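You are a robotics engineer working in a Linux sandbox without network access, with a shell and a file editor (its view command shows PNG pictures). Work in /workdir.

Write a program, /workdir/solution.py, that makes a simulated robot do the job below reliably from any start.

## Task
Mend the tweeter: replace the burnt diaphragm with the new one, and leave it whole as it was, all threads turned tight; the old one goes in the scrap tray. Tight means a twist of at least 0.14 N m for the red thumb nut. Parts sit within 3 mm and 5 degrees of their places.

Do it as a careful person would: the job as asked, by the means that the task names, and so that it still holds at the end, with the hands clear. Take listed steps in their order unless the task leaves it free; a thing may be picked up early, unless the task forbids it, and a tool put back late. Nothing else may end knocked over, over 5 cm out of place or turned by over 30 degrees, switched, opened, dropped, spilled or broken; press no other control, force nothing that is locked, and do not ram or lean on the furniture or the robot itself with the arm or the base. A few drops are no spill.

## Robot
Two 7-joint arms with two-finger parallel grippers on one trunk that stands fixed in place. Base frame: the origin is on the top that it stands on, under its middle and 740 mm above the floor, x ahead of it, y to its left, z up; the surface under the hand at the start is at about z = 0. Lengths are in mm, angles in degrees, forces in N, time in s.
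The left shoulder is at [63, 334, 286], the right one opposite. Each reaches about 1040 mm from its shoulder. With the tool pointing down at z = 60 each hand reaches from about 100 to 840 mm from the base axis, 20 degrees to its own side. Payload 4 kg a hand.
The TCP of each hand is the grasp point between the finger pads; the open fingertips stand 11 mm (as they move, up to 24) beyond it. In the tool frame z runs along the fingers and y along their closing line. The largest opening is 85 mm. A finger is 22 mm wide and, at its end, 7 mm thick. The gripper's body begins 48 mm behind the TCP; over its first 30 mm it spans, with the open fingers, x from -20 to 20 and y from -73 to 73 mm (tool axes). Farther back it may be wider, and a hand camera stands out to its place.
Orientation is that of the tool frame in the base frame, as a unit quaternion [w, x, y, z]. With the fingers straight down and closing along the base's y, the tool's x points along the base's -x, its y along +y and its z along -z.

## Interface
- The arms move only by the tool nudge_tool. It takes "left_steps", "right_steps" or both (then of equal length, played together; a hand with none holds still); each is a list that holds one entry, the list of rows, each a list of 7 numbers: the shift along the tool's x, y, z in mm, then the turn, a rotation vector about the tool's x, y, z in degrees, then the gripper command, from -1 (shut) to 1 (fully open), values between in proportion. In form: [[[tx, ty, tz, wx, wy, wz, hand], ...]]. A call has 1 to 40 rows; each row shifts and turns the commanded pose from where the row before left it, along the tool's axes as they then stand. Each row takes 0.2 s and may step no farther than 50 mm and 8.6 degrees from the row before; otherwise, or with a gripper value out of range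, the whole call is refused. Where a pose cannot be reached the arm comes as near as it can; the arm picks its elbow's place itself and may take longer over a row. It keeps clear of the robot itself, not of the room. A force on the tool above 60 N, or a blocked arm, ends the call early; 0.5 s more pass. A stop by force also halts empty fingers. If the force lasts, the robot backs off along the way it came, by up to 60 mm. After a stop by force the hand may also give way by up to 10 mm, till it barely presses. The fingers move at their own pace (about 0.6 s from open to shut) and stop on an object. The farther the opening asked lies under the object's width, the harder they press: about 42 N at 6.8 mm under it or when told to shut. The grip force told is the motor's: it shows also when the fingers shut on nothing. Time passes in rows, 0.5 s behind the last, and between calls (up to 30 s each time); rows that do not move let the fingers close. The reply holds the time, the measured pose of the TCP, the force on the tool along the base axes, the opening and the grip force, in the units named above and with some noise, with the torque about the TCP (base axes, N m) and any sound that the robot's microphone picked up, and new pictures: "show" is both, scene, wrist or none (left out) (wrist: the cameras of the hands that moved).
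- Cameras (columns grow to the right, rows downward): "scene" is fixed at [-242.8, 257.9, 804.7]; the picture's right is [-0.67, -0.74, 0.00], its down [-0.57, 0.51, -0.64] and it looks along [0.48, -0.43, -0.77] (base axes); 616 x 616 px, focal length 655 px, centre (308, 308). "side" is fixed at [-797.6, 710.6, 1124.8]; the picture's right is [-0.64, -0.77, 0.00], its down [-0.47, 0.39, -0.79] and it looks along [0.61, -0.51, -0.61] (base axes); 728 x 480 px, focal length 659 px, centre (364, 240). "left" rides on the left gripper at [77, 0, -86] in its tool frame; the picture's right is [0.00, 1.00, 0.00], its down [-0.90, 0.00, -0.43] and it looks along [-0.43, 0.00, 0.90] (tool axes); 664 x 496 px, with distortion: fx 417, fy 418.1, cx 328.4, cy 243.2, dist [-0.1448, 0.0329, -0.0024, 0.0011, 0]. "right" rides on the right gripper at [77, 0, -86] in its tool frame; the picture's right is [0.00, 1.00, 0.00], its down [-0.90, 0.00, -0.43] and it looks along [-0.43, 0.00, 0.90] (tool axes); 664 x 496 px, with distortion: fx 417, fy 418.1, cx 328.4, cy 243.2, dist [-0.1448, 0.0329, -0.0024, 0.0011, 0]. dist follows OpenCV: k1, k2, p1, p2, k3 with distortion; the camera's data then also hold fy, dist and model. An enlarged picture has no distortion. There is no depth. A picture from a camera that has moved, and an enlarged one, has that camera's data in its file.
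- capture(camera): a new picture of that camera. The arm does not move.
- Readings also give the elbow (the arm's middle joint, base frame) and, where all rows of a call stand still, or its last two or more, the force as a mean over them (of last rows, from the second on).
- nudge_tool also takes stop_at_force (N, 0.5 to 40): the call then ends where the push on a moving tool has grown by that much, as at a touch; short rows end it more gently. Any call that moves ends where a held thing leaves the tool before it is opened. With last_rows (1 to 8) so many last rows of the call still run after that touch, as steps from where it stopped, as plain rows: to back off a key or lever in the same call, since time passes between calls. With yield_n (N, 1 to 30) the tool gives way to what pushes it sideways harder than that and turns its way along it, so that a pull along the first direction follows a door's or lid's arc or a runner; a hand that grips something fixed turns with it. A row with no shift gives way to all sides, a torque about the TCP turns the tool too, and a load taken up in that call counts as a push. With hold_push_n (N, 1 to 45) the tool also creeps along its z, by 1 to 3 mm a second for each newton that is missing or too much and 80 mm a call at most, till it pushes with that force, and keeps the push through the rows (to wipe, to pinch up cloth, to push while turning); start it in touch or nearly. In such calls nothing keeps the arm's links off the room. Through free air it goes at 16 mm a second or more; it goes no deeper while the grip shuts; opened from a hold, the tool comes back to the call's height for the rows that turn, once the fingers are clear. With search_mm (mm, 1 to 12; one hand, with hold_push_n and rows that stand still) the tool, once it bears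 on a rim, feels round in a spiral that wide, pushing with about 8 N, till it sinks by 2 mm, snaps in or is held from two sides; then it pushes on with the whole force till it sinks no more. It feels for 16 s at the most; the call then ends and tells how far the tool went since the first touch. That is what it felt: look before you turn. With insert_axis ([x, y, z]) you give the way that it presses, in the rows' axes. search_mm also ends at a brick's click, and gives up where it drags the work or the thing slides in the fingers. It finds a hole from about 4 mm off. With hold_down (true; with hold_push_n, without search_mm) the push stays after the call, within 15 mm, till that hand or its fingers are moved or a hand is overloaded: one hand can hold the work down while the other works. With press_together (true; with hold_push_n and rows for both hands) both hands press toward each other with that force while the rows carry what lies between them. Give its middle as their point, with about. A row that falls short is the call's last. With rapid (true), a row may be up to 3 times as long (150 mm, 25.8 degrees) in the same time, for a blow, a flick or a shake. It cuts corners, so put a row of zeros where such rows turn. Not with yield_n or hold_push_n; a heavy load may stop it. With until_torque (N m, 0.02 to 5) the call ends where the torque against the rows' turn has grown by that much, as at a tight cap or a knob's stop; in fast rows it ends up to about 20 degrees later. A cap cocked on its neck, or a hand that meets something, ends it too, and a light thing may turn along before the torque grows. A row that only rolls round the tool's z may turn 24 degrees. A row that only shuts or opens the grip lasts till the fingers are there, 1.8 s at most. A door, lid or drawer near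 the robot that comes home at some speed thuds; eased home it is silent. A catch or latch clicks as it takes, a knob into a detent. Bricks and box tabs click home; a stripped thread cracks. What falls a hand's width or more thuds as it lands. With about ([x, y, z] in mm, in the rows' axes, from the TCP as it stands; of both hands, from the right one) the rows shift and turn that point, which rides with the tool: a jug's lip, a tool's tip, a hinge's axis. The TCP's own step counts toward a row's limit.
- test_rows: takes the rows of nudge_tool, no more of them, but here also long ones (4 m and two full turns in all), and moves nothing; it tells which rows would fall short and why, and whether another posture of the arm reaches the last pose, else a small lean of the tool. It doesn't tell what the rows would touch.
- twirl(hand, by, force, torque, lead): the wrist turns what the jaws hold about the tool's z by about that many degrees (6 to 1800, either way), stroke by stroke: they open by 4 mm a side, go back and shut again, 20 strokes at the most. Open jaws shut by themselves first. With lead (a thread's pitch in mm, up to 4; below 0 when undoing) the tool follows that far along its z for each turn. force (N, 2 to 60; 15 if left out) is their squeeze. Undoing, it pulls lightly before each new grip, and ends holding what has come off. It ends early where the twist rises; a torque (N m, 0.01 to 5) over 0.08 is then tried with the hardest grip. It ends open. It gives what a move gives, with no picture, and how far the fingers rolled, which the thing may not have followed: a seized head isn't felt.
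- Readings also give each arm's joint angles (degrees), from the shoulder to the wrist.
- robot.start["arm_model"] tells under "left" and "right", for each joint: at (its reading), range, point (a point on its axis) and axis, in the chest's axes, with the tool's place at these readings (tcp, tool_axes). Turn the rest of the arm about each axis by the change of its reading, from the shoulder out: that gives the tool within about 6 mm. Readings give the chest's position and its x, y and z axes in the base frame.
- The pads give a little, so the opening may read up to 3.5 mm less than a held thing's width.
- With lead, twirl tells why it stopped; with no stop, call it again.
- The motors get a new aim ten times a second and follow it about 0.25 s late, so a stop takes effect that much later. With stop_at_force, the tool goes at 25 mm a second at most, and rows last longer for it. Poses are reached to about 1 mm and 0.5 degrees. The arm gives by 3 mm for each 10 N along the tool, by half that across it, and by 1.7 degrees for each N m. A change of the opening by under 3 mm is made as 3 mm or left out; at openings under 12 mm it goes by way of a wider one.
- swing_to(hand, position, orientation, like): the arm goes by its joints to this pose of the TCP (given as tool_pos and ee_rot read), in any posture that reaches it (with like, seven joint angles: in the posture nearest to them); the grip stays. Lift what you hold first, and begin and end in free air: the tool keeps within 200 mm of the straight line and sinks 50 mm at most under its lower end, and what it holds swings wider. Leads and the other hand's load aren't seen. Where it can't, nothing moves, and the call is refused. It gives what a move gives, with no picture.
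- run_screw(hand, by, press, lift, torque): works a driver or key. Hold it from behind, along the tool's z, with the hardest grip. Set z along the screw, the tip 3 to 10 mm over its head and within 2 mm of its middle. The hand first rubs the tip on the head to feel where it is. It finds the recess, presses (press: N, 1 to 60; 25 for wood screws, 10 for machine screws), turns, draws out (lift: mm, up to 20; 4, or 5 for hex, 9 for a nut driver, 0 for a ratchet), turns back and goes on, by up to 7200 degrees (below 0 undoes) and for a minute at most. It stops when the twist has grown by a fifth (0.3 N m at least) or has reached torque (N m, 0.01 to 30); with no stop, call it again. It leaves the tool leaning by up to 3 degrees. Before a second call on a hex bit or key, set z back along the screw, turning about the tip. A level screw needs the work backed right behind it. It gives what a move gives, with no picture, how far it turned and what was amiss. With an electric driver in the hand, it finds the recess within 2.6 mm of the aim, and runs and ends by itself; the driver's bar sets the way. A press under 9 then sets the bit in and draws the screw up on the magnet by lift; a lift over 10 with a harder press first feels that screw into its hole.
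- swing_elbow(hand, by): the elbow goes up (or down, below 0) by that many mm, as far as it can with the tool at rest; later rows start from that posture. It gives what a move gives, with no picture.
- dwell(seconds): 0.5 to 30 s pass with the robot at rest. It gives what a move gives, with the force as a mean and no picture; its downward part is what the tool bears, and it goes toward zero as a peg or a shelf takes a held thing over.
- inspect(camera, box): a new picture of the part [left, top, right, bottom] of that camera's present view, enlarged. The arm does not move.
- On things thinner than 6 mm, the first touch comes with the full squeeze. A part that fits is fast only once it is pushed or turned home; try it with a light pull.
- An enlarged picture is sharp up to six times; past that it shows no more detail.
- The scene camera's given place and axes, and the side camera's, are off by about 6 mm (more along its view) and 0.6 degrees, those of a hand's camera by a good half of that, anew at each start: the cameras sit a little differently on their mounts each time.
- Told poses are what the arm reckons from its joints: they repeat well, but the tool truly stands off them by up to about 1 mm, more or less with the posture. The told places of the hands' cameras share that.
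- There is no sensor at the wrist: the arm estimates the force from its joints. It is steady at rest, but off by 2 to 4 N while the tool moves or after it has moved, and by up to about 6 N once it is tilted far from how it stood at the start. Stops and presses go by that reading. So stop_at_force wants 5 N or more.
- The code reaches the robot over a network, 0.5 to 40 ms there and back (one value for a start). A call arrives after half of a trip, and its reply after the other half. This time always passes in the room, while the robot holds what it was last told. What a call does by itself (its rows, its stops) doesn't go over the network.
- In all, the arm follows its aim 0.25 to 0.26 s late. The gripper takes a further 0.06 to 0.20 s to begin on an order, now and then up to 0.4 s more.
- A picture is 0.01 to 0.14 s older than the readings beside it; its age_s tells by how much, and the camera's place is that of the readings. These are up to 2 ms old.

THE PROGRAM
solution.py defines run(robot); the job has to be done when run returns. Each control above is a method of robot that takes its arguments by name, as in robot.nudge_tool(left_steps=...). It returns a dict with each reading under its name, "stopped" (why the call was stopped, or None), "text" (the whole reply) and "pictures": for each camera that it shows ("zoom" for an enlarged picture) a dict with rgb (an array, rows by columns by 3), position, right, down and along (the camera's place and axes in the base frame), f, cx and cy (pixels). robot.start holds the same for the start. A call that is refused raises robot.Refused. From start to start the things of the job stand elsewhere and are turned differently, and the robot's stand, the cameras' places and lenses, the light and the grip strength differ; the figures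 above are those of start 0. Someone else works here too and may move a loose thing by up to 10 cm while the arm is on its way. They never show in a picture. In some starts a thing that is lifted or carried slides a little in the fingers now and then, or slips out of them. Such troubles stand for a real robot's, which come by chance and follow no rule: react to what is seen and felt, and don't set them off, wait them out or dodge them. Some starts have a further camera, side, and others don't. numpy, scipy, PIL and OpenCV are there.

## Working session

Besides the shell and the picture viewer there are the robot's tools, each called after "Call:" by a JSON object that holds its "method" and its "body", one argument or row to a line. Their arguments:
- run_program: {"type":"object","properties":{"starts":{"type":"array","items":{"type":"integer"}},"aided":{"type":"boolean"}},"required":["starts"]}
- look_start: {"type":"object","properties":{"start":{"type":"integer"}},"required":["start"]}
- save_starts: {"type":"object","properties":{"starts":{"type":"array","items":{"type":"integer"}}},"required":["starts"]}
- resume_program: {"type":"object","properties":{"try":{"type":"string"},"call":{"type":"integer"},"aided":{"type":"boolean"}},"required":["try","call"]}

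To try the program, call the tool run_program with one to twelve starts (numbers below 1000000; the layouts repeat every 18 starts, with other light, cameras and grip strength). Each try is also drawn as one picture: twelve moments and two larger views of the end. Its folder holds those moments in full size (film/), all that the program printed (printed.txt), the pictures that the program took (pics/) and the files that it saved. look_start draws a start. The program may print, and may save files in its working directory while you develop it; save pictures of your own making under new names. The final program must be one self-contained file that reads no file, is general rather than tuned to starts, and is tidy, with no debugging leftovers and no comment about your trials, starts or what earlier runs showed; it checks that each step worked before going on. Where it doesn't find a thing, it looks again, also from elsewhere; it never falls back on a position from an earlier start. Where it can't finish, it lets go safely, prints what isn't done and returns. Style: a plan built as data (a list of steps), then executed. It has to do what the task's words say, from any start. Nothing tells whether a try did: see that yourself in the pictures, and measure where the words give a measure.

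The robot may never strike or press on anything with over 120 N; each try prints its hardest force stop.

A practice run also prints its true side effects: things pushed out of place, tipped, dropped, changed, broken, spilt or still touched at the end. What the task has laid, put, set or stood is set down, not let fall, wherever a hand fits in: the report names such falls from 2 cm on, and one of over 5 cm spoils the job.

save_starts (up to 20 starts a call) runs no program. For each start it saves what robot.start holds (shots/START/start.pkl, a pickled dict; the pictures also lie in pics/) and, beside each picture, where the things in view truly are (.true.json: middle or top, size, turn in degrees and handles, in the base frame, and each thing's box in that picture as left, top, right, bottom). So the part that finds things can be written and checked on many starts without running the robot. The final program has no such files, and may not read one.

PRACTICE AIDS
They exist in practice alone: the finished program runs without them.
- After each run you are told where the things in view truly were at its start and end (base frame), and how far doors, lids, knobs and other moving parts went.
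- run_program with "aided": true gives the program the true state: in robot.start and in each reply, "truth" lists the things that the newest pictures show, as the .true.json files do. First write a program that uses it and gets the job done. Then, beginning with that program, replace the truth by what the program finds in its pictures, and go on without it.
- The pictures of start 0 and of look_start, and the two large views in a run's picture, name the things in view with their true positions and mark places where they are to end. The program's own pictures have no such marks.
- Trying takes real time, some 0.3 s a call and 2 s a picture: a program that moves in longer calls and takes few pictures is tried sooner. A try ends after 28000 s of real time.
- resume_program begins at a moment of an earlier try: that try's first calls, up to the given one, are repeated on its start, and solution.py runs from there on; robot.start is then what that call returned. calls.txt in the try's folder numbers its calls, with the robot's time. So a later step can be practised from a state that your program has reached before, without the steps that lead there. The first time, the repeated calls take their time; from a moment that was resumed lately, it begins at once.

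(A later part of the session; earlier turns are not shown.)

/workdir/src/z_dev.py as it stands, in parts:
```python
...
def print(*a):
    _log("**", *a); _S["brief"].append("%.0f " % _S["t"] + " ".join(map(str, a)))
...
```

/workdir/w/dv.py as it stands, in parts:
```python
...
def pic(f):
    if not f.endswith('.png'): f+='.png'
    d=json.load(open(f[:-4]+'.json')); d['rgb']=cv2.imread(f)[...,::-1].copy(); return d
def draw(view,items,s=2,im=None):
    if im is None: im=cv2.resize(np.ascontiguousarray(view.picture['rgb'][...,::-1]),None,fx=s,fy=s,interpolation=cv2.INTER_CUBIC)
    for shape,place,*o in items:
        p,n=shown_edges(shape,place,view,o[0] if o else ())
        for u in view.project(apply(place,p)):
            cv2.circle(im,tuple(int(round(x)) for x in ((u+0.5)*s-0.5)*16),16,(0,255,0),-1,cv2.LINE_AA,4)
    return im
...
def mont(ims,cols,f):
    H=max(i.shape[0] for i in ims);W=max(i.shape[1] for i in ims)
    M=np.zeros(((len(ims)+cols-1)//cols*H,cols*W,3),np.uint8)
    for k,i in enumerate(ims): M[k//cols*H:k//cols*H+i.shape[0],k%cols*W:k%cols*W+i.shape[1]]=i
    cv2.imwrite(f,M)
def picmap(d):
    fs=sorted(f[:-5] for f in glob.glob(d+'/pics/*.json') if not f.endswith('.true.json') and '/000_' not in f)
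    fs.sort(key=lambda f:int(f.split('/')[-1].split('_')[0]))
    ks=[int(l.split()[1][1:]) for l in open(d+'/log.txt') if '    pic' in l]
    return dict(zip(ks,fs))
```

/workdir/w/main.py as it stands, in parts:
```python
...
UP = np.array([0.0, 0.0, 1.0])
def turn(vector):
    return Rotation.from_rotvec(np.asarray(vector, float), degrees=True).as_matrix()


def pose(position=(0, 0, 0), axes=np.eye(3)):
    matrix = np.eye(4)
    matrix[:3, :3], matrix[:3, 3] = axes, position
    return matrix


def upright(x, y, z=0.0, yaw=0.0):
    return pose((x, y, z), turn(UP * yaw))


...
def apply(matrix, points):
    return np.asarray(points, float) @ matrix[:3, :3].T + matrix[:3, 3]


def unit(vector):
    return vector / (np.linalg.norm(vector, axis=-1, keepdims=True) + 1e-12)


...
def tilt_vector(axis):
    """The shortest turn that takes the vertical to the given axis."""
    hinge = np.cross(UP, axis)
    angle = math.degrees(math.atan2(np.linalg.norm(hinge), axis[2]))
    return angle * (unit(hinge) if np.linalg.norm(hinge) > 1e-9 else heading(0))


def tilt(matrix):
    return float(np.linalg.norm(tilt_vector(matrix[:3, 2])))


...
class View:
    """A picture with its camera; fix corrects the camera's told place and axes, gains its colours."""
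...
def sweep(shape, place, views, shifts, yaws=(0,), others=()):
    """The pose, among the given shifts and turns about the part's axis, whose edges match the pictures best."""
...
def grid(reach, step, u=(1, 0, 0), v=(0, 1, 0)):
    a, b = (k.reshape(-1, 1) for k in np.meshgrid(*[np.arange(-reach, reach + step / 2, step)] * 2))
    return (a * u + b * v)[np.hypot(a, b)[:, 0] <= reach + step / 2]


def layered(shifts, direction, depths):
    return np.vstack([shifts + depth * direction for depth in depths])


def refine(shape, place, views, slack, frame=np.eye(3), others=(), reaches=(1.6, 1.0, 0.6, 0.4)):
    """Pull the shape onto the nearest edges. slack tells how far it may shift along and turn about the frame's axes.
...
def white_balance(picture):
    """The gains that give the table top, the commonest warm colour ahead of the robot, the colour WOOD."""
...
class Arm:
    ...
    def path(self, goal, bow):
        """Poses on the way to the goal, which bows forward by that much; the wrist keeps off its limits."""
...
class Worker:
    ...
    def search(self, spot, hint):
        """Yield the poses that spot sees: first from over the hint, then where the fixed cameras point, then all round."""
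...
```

View /workdir/w/o.png

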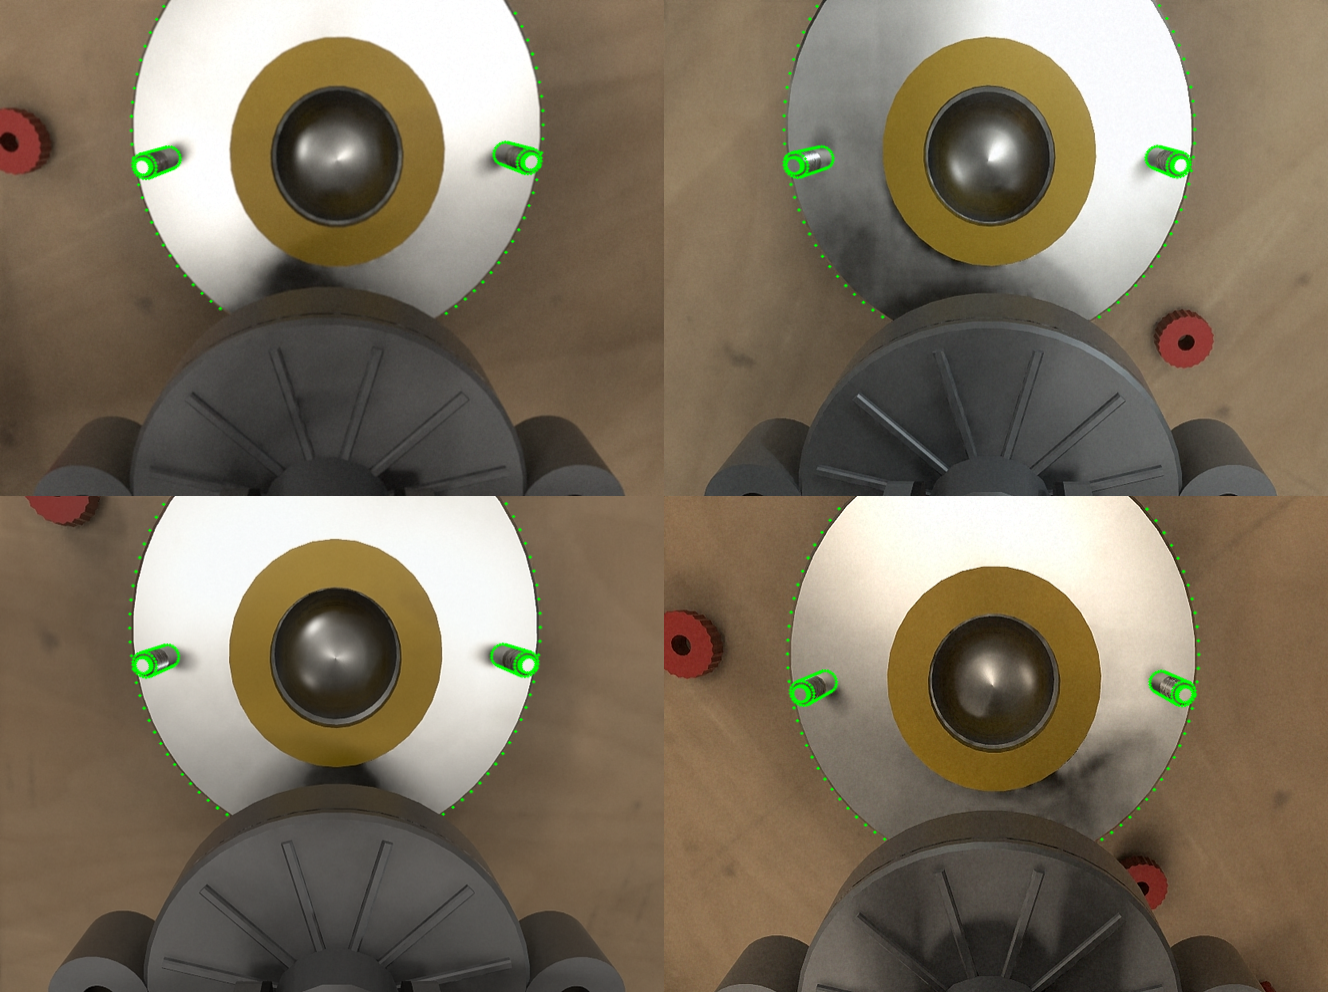

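```bash
cd /workdir; cat > w/t12.py <<'E'
import sys,re; sys.path.insert(0,'w')
from dv import *
from multiprocessing import Pool
def cases(pat):
    out=[]
    for d in sorted(glob.glob(pat)):
        L=open(d+'/log.txt').read().split('\n'); cal=[l for l in L if ' calib ' in l][3]; pm=picmap(d)
        fix=np.array(eval(re.search(r'calib (\[.*?\])',cal).group(1))); n=0
        gains=white_balance(pic([f for f in pm.values() if f.endswith(('left','right'))][0]))
        for i,l in enumerate(L):
            if '>check_grip' in l:
                m=re.search(r'at (\[.*?\]) yaw (\S+)',l); C=upright(*eval(m.group(1)),float(m.group(2)))
                k=int(L[i+1].split()[1][1:]); sh=[x for x in L[i:i+6] if 'refine' in x][0].split()[3]
                n+=sh=='COVER'
                if sh!='COVER' or n<3: out.append((d[-2:],k,sh,pm[k],fix,gains,C))
    return out
def fit(shape,believed,view,frame):
    middle=apply(believed,UP*shape.height/2)
    spin,yaws=(0,(0,)) if shape.round else (3,range(-9,10,3))
    slid=sweep(shape,believed,[view],layered(np.arange(-9,9.1,.5)[:,None]*frame[:,0],frame[:,1],(-1,-.5,0,.5,1)),yaws)
    fits=[(*refine(shape,p,[view],(3,1,.1,.1,.1,spin),frame),c) for p,c in ((believed,0),(slid,0.02))]
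    for pitch in range(-24,25,6):
        axes=turn(frame[:,1]*pitch)@believed[:3,:3]
        place=pose(middle-axes[:,2]*shape.height/2,axes)
        place=sweep(shape,place,[view],grid(9,.6,frame[:,0],frame[:,2]),yaws)
        fits.append((*refine(shape,place,[view],(4,1,4,.1,6 if pitch else .1,spin),frame),0.12 if pitch else 0.07))
    k=max(range(len(fits)),key=lambda k:fits[k][1]-fits[k][2])
    return fits[k][0],fits[k][1],k,[round(f[1],2) for f in fits[:2]]+[round(fits[6][1],2),round(max(f[1] for f in fits[2:]),2)]
def one(c):
    s,k,sh,f,fix,gains,C=c; v=View(pic(f),fix,gains); shape=globals()[sh]
    y=unit(v.axes[:,0]*(1,1,0)); frame=np.c_[np.cross(y,-UP),y,-UP]
    p,m,j,ms=fit(shape,C,v,frame); o='%s %3d %-4s %s t%.0f h%d %s'%(s,k,sh[:4],(frame.T@(p-C)[:3,3]).round(1),tilt(p),j,ms)
    o=o.ljust(68)
    for dx,dz,dp in ((0,3,0),(3,-5,0),(0,2,8)):
        mid=apply(p,UP*shape.height/2); ax=turn(frame[:,1]*dp)@p[:3,:3]
        B=pose(mid-ax[:,2]*shape.height/2+dx*frame[:,0]+dz*frame[:,2],ax)
        q,m,j,ms=fit(shape,B,v,frame); o+=('| %s t%.0f'%((frame.T@(q-p)[:3,3]).round(1)[::2],tilt(q))).ljust(19)
    return o
if __name__=='__main__':
    with Pool(os.cpu_count()) as P: print('\n'.join(sorted(P.map(one,cases('runs/011_*')),key=lambda l:l[7:11])))
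E
nproc; time python3 w/t12.py
```

```text
2
18 306 COVE [-0.7 -0.1 -0. ] t0 h0 [0.57, 0.56, 0.6, 0.61]          | [ 0.3 -0.7] t0   | [ 0.3 -0.7] t0   | [ 0.2 -0.7] t0   
20 250 COVE [-0.6  1.1 -0. ] t0 h0 [0.67, 0.67, 0.67, 0.69]         | [ 0.1 -0.4] t0   | [ 0.1 -0.4] t0   | [-0.1 -0.4] t1   
21 250 COVE [ 1.3 -0.5 -0. ] t0 h0 [0.65, 0.65, 0.66, 0.68]         | [ 0.1 -0.1] t0   | [ 0.1 -0.1] t0   | [-0.2 -0.2] t1   
22 263 COVE [ 1.1  0.4 -0. ] t0 h0 [0.67, 0.67, 0.67, 0.67]         | [ 0.  -0.1] t0   | [ 0.  -0.1] t0   | [-0.  -0.1] t0   
23 289 COVE [-0.2  0.3  0. ] t0 h0 [0.67, 0.67, 0.67, 0.68]         | [-0.  0.] t0     | [-0.   0.1] t0   | [-0.4  0. ] t1   
26 250 COVE [ 0.6 -0.6  0. ] t0 h0 [0.64, 0.64, 0.66, 0.66]         | [-0.2  0.4] t0   | [-0.2  0.4] t0   | [-0.4  0.4] t0   
27 275 COVE [-0.1 -0.5 -0. ] t0 h0 [0.64, 0.63, 0.64, 0.64]         | [ 0.  -0.1] t0   | [ 0.  -0.1] t0   | [-0.3 -0.1] t1   
29 330 COVE [-0.5  0.1  0. ] t0 h0 [0.63, 0.63, 0.64, 0.64]         | [-0.1  0.3] t0   | [-0.1  0.3] t0   | [-0.3  0.3] t1   
30 272 COVE [-0.2 -0.3  0. ] t0 h0 [0.71, 0.72, 0.71, 0.72]         | [-0.   0.1] t0   | [-0.   0.1] t0   | [-0.1  0.1] t0   
30 283 COVE [-0.3 -0.2 -0. ] t0 h0 [0.67, 0.67, 0.67, 0.7]          | [ 0. -0.] t0     | [ 0. -0.] t0     | [-0.3 -0.1] t1   
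31 250 COVE [-1.9  1.9 -0. ] t0 h0 [0.64, 0.63, 0.19, 0.31]         | [-0.  0.] t0     | [-0.  0.] t0     | [-0.3 -0.1] t1   
33 250 COVE [ 0.   0.5 -0. ] t0 h0 [0.67, 0.67, 0.69, 0.71]         | [ 0.1 -0.5] t0   | [ 0.1 -0.5] t0   | [-0.2 -0.4] t1   
18 252 NEW_ [ 0.7  0.6 -0. ] t0 h0 [0.84, 0.84, 0.85, 0.85]         | [ 0.1 -0.2] t0   | [ 0.1 -0.2] t0   | [ 0.3 -0.3] t0   
20 196 NEW_ [-0.2 -0.8 -0. ] t0 h0 [0.84, 0.84, 0.84, 0.85]         | [ 0.1 -0.2] t0   | [ 0.1 -0.2] t0   | [-0.  -0.1] t0   
21 196 NEW_ [ 0.  -0.4  0. ] t0 h0 [0.85, 0.85, 0.86, 0.86]         | [-0.   0.1] t0   | [-0.   0.1] t0   | [-0.1  0.1] t0   
22 209 NEW_ [-0.4  0.6  0. ] t0 h0 [0.85, 0.86, 0.86, 0.86]         | [-0.6  0.7] t0   | [-0.6  0.7] t0   | [-0.5  0.6] t0   
23 196 NEW_ [-1.2 -0.   0. ] t0 h1 [0.54, 0.58, 0.55, 0.55]         | [-1.5  3. ] t0   | [ 2.9 -5. ] t0   | [1.3 1.9] t8     
26 196 NEW_ [-0.8  0.3 -0. ] t0 h0 [0.87, 0.86, 0.86, 0.87]         | [ 0.  -0.1] t0   | [ 0.  -0.1] t0   | [-0.3  0.2] t1   
27 210 NEW_ [-0.   0.3 -0. ] t0 h0 [0.84, 0.84, 0.83, 0.83]         | [ 0.3 -0.5] t0   | [ 0.3 -0.5] t0   | [ 0.4 -0.6] t0   
29 196 NEW_ [ 0.5  0.8 -2.5] t0 h6 [0.69, 0.69, 0.82, 0.82]         | [-0.4  0.7] t0   | [-0.4  0.6] t0   | [-0.7  0.8] t1   
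30 218 NEW_ [0.3 0.9 0. ] t0 h0 [0.88, 0.89, 0.53, 0.89]            | [-0.4  0.5] t0   | [-0.4  0.5] t0   | [-0.3  0.5] t0   
31 196 NEW_ [0.3 1.2 0. ] t0 h0 [0.85, 0.85, 0.85, 0.85]            | [-0.1  0.1] t0   | [-0.1  0.1] t0   | [-0.3  0.3] t0   
33 196 NEW_ [ 0.4 -0.7  0. ] t0 h0 [0.83, 0.83, 0.83, 0.83]         | [-0.2  0.3] t0   | [-0.2  0.3] t0   | [-0.5  0.5] t1   
18 335 NUT  [ 1.2 -0.8  0. ] t0 h0 [0.99, 0.97, 0.98, 0.98]         | [ 0.1 -0.1] t0   | [-0.3  0.4] t0   | [-0.8  0.6] t2   
18 396 NUT  [ 1.  -0.7  0. ] t0 h0 [0.9, 0.88, 0.89, 0.89]          | [ 0.1 -0.1] t0   | [ 0.4 -0.5] t0   | [-0.3 -0. ] t2   
20 279 NUT  [ 1. -1.  0.] t0 h0 [0.95, 0.96, 0.89, 0.89]            | [-0.2  0.2] t0   | [ 0.2 -0.2] t0   | [-0.1  0.3] t1   
20 290 NUT  [ 6.1 -0.7 -7.5] t5 h7 [0.67, 0.65, 0.87, 1.0]          | [-0.  0.] t5     | [-0.3  0.6] t5   | [-1.1  1.1] t3   
20 351 NUT  [ 1.  -1.5  0. ] t0 h1 [0.95, 0.98, 0.23, 0.88]         | [-0.1  0.2] t0   | [-0.4  0.6] t0   | [-0.   0.2] t1   
21 279 NUT  [1.5 0.3 0. ] t0 h0 [0.9, 0.89, 0.9, 0.9]               | [-0.   0.1] t0   | [ 0.3 -0.4] t0   | [-0.4 -0. ] t2   
21 340 NUT  [1.6 0.5 0. ] t0 h0 [0.93, 0.92, 0.92, 0.92]            | [-0.   0.1] t0   | [-0.4  0.6] t0   | [0.1 0.1] t1     
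22 292 NUT  [-1.1 -0.5 -0. ] t0 h0 [0.96, 0.96, 0.96, 0.96]         | [-0.1  0.1] t0   | [-0.  0.] t0     | [-0.2  0.5] t1   
22 353 NUT  [-0.8 -0.4 -0. ] t0 h0 [0.99, 1.0, 0.98, 0.98]          | [-0.2  0.2] t0   | [-0.1  0.1] t0   | [-0.   0.3] t1   
23 318 NUT  [ 0.7 -0.7  0. ] t0 h0 [0.98, 0.96, 0.94, 0.94]         | [-0.1  0.1] t0   | [ 0.3 -0.4] t0   | [-0.4  0. ] t2   
23 379 NUT  [-0.1 -0.8  0. ] t0 h0 [0.97, 0.98, 0.96, 0.96]         | [-0.  0.] t0     | [ 0.2 -0.3] t0   | [0.1 0.1] t1     
26 279 NUT  [ 1. -1.  0.] t0 h1 [0.85, 0.89, 0.84, 0.84]            | [-0.1  0.2] t0   | [ 0.3 -0.4] t0   | [0.3 0. ] t1     
26 352 NUT  [ 0.8 -0.6  0. ] t0 h0 [0.9, 0.89, 0.88, 0.88]          | [-0.2  0.3] t0   | [-0.9  1.2] t0   | [-0.   0.3] t1   
27 304 NUT  [ 1.1 -0.5  0. ] t0 h0 [0.98, 0.98, 0.95, 0.95]         | [-0.2  0.3] t0   | [-0.6  0.9] t0   | [-0.   0.3] t1   
27 365 NUT  [ 1.3 -0.5  0. ] t0 h0 [0.97, 0.96, 0.91, 0.91]         | [-0.1  0.2] t0   | [-0.4  0.7] t0   | [0.1 0.2] t1     
29 359 NUT  [-2.1  0.5 -0. ] t0 h0 [0.95, 0.96, 0.95, 0.95]         | [-0.2  0.2] t0   | [-0.2  0.2] t0   | [-0.1  0.3] t1   
29 420 NUT  [-1.6  0.8  0. ] t0 h1 [0.96, 0.99, 0.76, 0.85]         | [-0.1  0.1] t0   | [ 0.3 -0.3] t0   | [0.1 0.1] t1     
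30 541 NUT  [ 1.7 -0.4  0. ] t0 h0 [0.97, 0.96, 0.97, 0.97]         | [-1.9  3. ] t0   | [-0.5  0.8] t0   | [-0.5  0.1] t2   
30 602 NUT  [ 2.  -0.3  0. ] t0 h0 [1.0, 0.98, 0.97, 0.97]          | [-0.2  0.4] t0   | [-0.5  0.8] t0   | [-0.7  0.4] t2   
31 279 NUT  [-2.3  0.7  0. ] t0 h1 [0.93, 0.95, 0.92, 0.92]         | [-0.2  0.2] t0   | [-0.8  1. ] t0   | [0.  0.2] t1     
31 340 NUT  [-2.6  0.3 -0. ] t0 h0 [1.0, 1.0, 1.0, 1.0]             | [-0.1  0.1] t0   | [-0.1  0.1] t0   | [-0.   0.1] t1   
33 279 NUT  [-0.3  0.6  1. ] t0 h6 [0.88, 0.91, 0.98, 0.98]         | [-2.1  3. ] t0   | [-1.1  1.5] t0   | [-2.2  2.3] t2   
18 279 RING [0.6 0.9 0. ] t0 h0 [0.92, 0.92, 0.92, 0.93]            | [-0.1  0.2] t0   | [-0.1  0.2] t0   | [-0.2  0.2] t0   
20 223 RING [-0.6 -0.9  0. ] t0 h0 [0.95, 0.95, 0.95, 0.96]         | [-0.2  0.3] t0   | [-0.2  0.3] t0   | [-0.4  0.6] t1   
21 223 RING [-0.4 -0.3 -0. ] t0 h0 [0.98, 0.98, 0.98, 0.99]         | [ 0.1 -0.2] t0   | [ 0.1 -0.2] t0   | [-0.2  0.2] t1   
22 236 RING [0.  0.9 0. ] t0 h0 [0.94, 0.93, 0.94, 0.94]            | [-0.4  0.5] t0   | [-0.4  0.5] t0   | [-0.4  0.6] t0   
23 223 RING [-0.2 -0.1  0. ] t0 h0 [0.91, 0.91, 0.92, 0.92]         | [-0.1  0.1] t0   | [-0.1  0.1] t0   | [-0.1  0.2] t0   
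23 234 RING [ 0.3 -0.5 -0.3] t2 h7 [0.74, 0.74, 0.83, 0.9]          | [-0.  0.] t2     | [-0.  0.] t2     | [-0.3  0.3] t2   
23 245 RING [-0.1  0.3 -0. ] t0 h0 [0.91, 0.91, 0.9, 0.9]           | [ 0.4 -0.6] t0   | [ 0.4 -0.6] t0   | [ 0.1 -0.2] t1   
26 223 RING [ 0.1  0.5 -0. ] t0 h0 [0.94, 0.94, 0.94, 0.94]         | [ 0.  -0.1] t0   | [ 0.  -0.1] t0   | [-0.2  0.2] t0   
27 237 RING [-0.1  0.2  0. ] t0 h0 [0.7, 0.7, 0.71, 0.71]           | [-0.3  0.4] t0   | [-0.3  0.4] t0   | [-0.3  0.5] t0   
27 248 RING [0.3 0.1 0. ] t0 h0 [0.7, 0.7, 0.72, 0.72]              | [-0.3  0.6] t0   | [-0.3  0.6] t0   | [-0.4  0.7] t0   
29 223 RING [-1.   0.7  0. ] t0 h0 [0.97, 0.96, 0.97, 0.98]         | [-0.1  0.2] t0   | [-0.1  0.2] t0   | [-0.3  0.4] t0   
29 234 RING [0.1 0.2 0. ] t0 h0 [0.95, 0.95, 0.95, 0.96]            | [-0.2  0.4] t0   | [-0.3  0.4] t0   | [-0.4  0.6] t0   
29 245 RING [-0.8 -0.1  0.5] t4 h4 [0.57, 0.57, 0.68, 0.99]         | [ 0. -0.] t4     | [ 0. -0.] t4     | [ 0. -0.] t4     
29 256 RING [0.4 0.  0. ] t0 h0 [0.97, 0.97, 0.98, 0.98]            | [-0.2  0.3] t0   | [-0.1  0.3] t0   | [-0.1  0.2] t0   
29 267 RING [-0.2 -0.1  0. ] t0 h0 [0.98, 0.98, 0.99, 0.99]         | [-0.1  0.2] t0   | [-0.1  0.2] t0   | [-0.1  0.1] t0   
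29 303 RING [-0.8  0.9  0. ] t0 h0 [0.94, 0.94, 0.94, 0.95]         | [-0.3  0.4] t0   | [-0.3  0.4] t0   | [-0.6  0.8] t1   
30 245 RING [0.6 1.  0. ] t0 h0 [0.94, 0.94, 0.95, 0.96]            | [-0.1  0.2] t0   | [-0.1  0.2] t0   | [-0.3  0.4] t0   
31 223 RING [0.8 1.  0. ] t0 h0 [0.95, 0.95, 0.96, 0.96]            | [-0.4  0.6] t0   | [-0.4  0.6] t0   | [-0.6  0.8] t0   
33 223 RING [-0.2 -0.8  0. ] t0 h0 [0.92, 0.92, 0.92, 0.92]         | [-0.1  0.2] t0   | [-0.1  0.2] t0   | [-0.2  0.3] t0   
real	2m30.560s
user	4m6.337s
sys	0m11.660s
```

```bash
cd /workdir; cat > w/t13.py <<'E'
import sys; sys.path.insert(0,'w')
from t12 import *
ims=[]
for s,k in (('23',196),('29',196)):
    c=[c for c in cases(f'runs/011_start{s}') if c[1]==k][0]
    s,k,sh,f,fix,gains,C=c; v=View(pic(f),fix,gains); shape=globals()[sh]
    y=unit(v.axes[:,0]*(1,1,0)); frame=np.c_[np.cross(y,-UP),y,-UP]
    p,m,j,ms=fit(shape,C,v,frame); ims.append(draw(v,[(shape,p)],1))
    q,m=refine(shape,p,[v],(4,2,4,6,6,0),frame,reaches=(2.5,1.8,1.2,.8,.5)); print((frame.T@(q-C)[:3,3]).round(1),(frame.T@tilt_vector(q[:3,2])).round(1),m); ims.append(draw(v,[(shape,q)],1))
mont(ims,2,'w/o.png')
E
python3 w/t13.py; W=200 w/lg 011_start23 335 375
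```

```text
[-1.6  0.7  0.1] [-4.6 -0.3  0. ] 0.8050632911392405
[-0.8  0.6 -1.3] [ 1.6 -1.4  0. ] 0.8374384236453202
 335.5 #183 approach right [669.8 -30.9 94.2] twist 101 lean 0
 335.5 #184 lying NEW_DIAPHRAGM from [663. -23. 8.] [660.62,-27.11,5.86] yaw 0.3 tilt 12.9 match 0.89
 335.5 #184 TRUE new diaphragm [660.0,-24.0,15.0] 118.0 14 [-2.0,31.0]
 343.0 #186 approach right [659.4 -20.3 35.9] twist -0 lean 13
 343.0 #186 >measure new diaphragm [660.62,-27.11,5.86] yaw 0.3 tilt 12.9
 343.0 #187 refine NEW_DIAPHRAGM [661.35,-26.82,5.85] yaw 1.3 tilt 12.9 match 0.91
 343.0 #187 TRUE new diaphragm [660.0,-24.0,15.0] 118.0 14 [-2.0,31.0]
 353.0 #193 approach right [456.7 -63.9 79.8] twist 74 lean 0
 355.2 #195 approach right [ 471. -109.7 127.8] twist 79 lean 0
 355.2 #195 >check_grip [-0.52,0.0,30.84] yaw 25.7 tilt 0.0 at [471.76,-109.77,98.16] yaw 81.8 tilt 0.2
 355.2 #196 refine NEW_DIAPHRAGM [471.9,-110.84,98.17] yaw 81.8 tilt 0.2 match 0.58
 355.2 #196 grip [-1.58,-0.18,30.84] yaw 25.7 tilt 0.0 lean 0.0 at [471.9,-110.84,98.17] yaw 81.8 tilt 0.2
 355.2 #196 TRUE new diaphragm [472.0,-111.0,108.0] -164.0 4 [96.0,119.0]
 355.2 #197 refine POLE [457.08,-64.03,0.0] yaw 107.4 tilt 0.0 match 0.80
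 355.2 #197 line_up [456.78,-62.47,79.84] az 107.4
 355.2 #197 TRUE tweeter magnet [457.0,-64.0,43.0] -72.0 0 [0.0,86.0]
 355.2 #197 TRUE new diaphragm [473.0,-111.0,108.0] -164.0 4 [97.0,119.0]
 363.2 #203 lower 1.36
 363.2 #203 ** land 1.36
 363.2 #203 let_go new diaphragm [456.73,-63.89,50.36] yaw 81.8 tilt 0.3
 365.2 #205 >check_seated new diaphragm [456.73,-63.89,50.36] yaw 81.8 tilt 0.3
 368.4 #207 approach right [448.9 -70.4 152.2] twist 0 lean 0
 372.5 #210 approach right [464.8 -71. 152.2] twist 101 lean 0
 372.5 #211 refine NEW_DIAPHRAGM [457.4,-64.21,48.41] yaw 107.4 tilt 2.2 match 0.78
 372.5 #211 TRUE new diaphragm [457.0,-64.0,59.0] -163.0 1 [49.0,69.0]
 372.5 #211 ** 9. put the clamp ring back
 372.5 #211 >pick_upright clamp ring
 372.5 #211 >reach_for clamp ring
```

View /workdir/w/o.png

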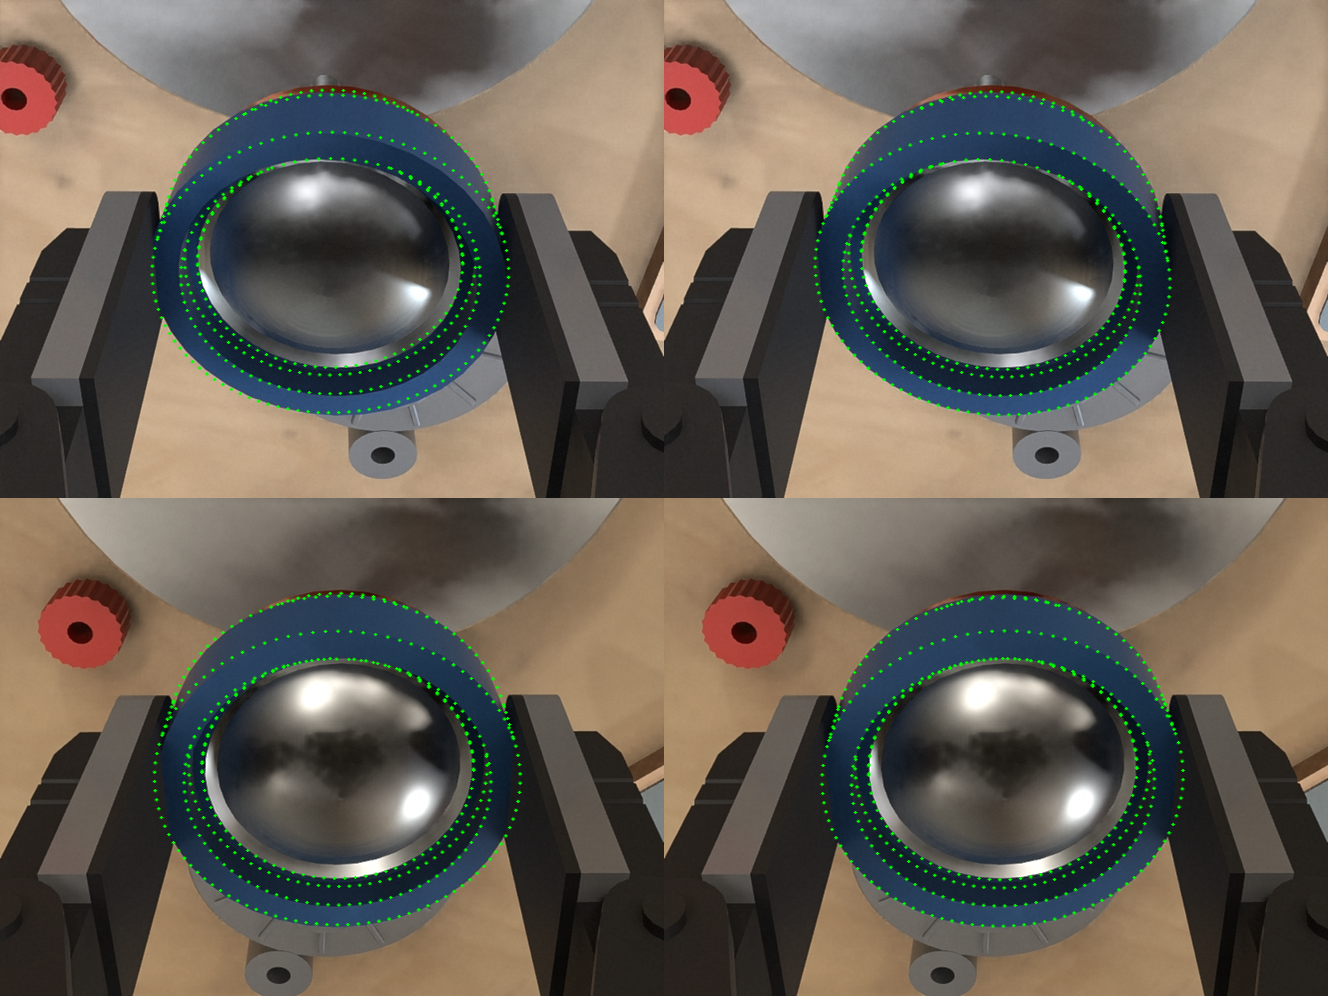

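```bash
cd /workdir; for d in runs/011_* runs/010_*; do grep " calib " $d/log.txt | sed -n '4p;8p' | sed "s|^ *[0-9.]* #[0-9]* *calib|${d#runs/}|" | cut -c1-130; done; grep " calib \|refine mate" runs/011_start25/log.txt | sed -n 5,12p | cut -c1-170;  grep " calib \|refine mate" runs/011_start18/log.txt | sed -n 5,12p | cut -c1-170
```

```text
011_start18 [2.13, 0.24, 5.35, 0.08, -0.63, -0.03] [171.55, -101.88, 0.0] yaw 66.0 tilt 0.0 miss 1.0
011_start18 [0.2, -0.18, -0.22, 0.55, 0.31, 0.03] [171.41, -101.49, 0.0] yaw 65.7 tilt 0.0 miss 5.7
011_start20 [3.29, 1.02, -0.96, -0.21, -0.35, -0.01] [396.33, -61.61, 0.0] yaw 121.5 tilt 0.0 miss 1.0
011_start21 [-0.55, 0.31, -2.53, -0.47, 0.03, 0.03] [408.9, -185.82, 0.0] yaw 8.8 tilt 0.0 miss 1.1
011_start22 [1.04, -0.18, -5.62, -0.11, 0.07, -0.01] [211.83, -113.23, 0.0] yaw 143.8 tilt 0.0 miss 0.4
011_start23 [-0.49, -5.98, 0.26, -0.45, -0.3, 0.01] [457.12, -64.35, 0.0] yaw 107.2 tilt 0.0 miss 0.7
011_start25 [1.78, 0.14, 4.63, -0.15, 0.31, 0.04] [173.95, -149.68, 0.0] yaw 99.8 tilt 0.0 miss 0.8
011_start25 [-0.98, -1.33, -12.55, -0.03, -0.37, -0.03] [174.68, -149.24, 0.0] yaw 99.7 tilt 0.0 miss 2.3
011_start26 [-1.76, -0.57, 5.41, 0.0, -0.02, -0.01] [169.44, -94.96, 0.0] yaw 68.3 tilt 0.0 miss 0.7
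011_start27 [1.47, 3.37, 2.11, 0.32, 0.01, 0.03] [196.37, -16.48, 0.0] yaw 83.1 tilt 0.0 miss 1.0
011_start29 [1.79, -0.75, 3.72, -0.14, 0.18, 0.01] [429.68, -95.17, 0.0] yaw 121.5 tilt 0.0 miss 0.7
011_start30 [0.37, 2.19, -1.98, -0.0, -0.0, 0.01] [234.18, -157.74, 0.0] yaw 76.6 tilt 0.0 miss 0.4
011_start31 [-2.84, -0.46, -2.75, 0.1, 0.24, 0.05] [481.18, -46.96, 0.0] yaw 30.7 tilt 0.0 miss 0.8
011_start33 [-1.55, 0.4, 2.93, -0.26, 0.01, -0.01] [418.19, -39.45, 0.0] yaw 36.9 tilt 0.0 miss 0.7
010_start0 [3.49, 0.59, 6.94, -0.09, 0.14, 0.01] [172.85, -102.85, 0.0] yaw 65.8 tilt 0.0 miss 0.4
010_start1 [-1.69, -0.56, 2.79, 0.19, 0.3, 0.05] [371.52, -168.6, 0.0] yaw 150.0 tilt 0.0 miss 1.0
 304.8 #154   refine mate [173.3, -152.38, -14.02] yaw 99.9 tilt 0.1 match 0.37
 304.8 #154   calib [0.01, 0.04, -13.87, 0.04, 0.0, 0.0] [173.49, -152.4, 0.0] yaw 99.9 tilt 0.0 miss 0.2
 311.0 #158   refine mate [176.6, -150.16, 2.82] yaw 99.6 tilt 0.0 match 0.31
 311.0 #158   calib [-1.02, -1.65, -12.69, -0.04, -0.41, -0.03] [174.78, -148.71, 0.0] yaw 99.7 tilt 0.0 miss 2.5
 378.2 #226   refine mate [173.75, -152.54, 0.1] yaw 99.8 tilt 0.1 match 0.39
 378.2 #226   calib [0.01, 0.04, -13.63, 0.04, 0.01, 0.0] [173.61, -152.64, 0.0] yaw 99.8 tilt 0.0 miss 0.2
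 384.2 #230   refine mate [176.43, -150.53, 2.49] yaw 99.6 tilt 0.0 match 0.31
 384.2 #230   calib [-0.98, -1.33, -12.55, -0.03, -0.37, -0.03] [174.68, -149.24, 0.0] yaw 99.7 tilt 0.0 miss 2.3
 373.9 #202   refine mate [171.68, -105.5, -3.93] yaw 65.7 tilt 0.1 match 0.71
 373.9 #202   calib [0.01, 0.01, -3.9, -0.01, -0.03, -0.0] [171.51, -105.81, 0.0] yaw 65.7 tilt 0.0 miss 0.2
 379.6 #206   refine mate [169.7, -101.29, 3.3] yaw 66.1 tilt 0.2 match 0.62
 379.6 #206   calib [1.98, -2.85, -2.79, 0.01, 0.33, 0.01] [173.39, -100.98, 0.0] yaw 66.0 tilt 0.0 miss 2.1
 383.2 #210   refine mate [171.54, -98.38, 3.75] yaw 65.7 tilt 0.1 match 0.73
 383.2 #210   calib [0.24, -0.73, -1.06, 0.53, 0.37, -0.02] [171.51, -100.88, 0.0] yaw 65.9 tilt 0.0 miss 4.6
 389.0 #214   refine mate [173.07, -101.86, 2.42] yaw 65.4 tilt 0.0 match 0.63
 389.0 #214   calib [0.2, -0.18, -0.22, 0.55, 0.31, 0.03] [171.41, -101.49, 0.0] yaw 65.7 tilt 0.0 miss 5.7
```

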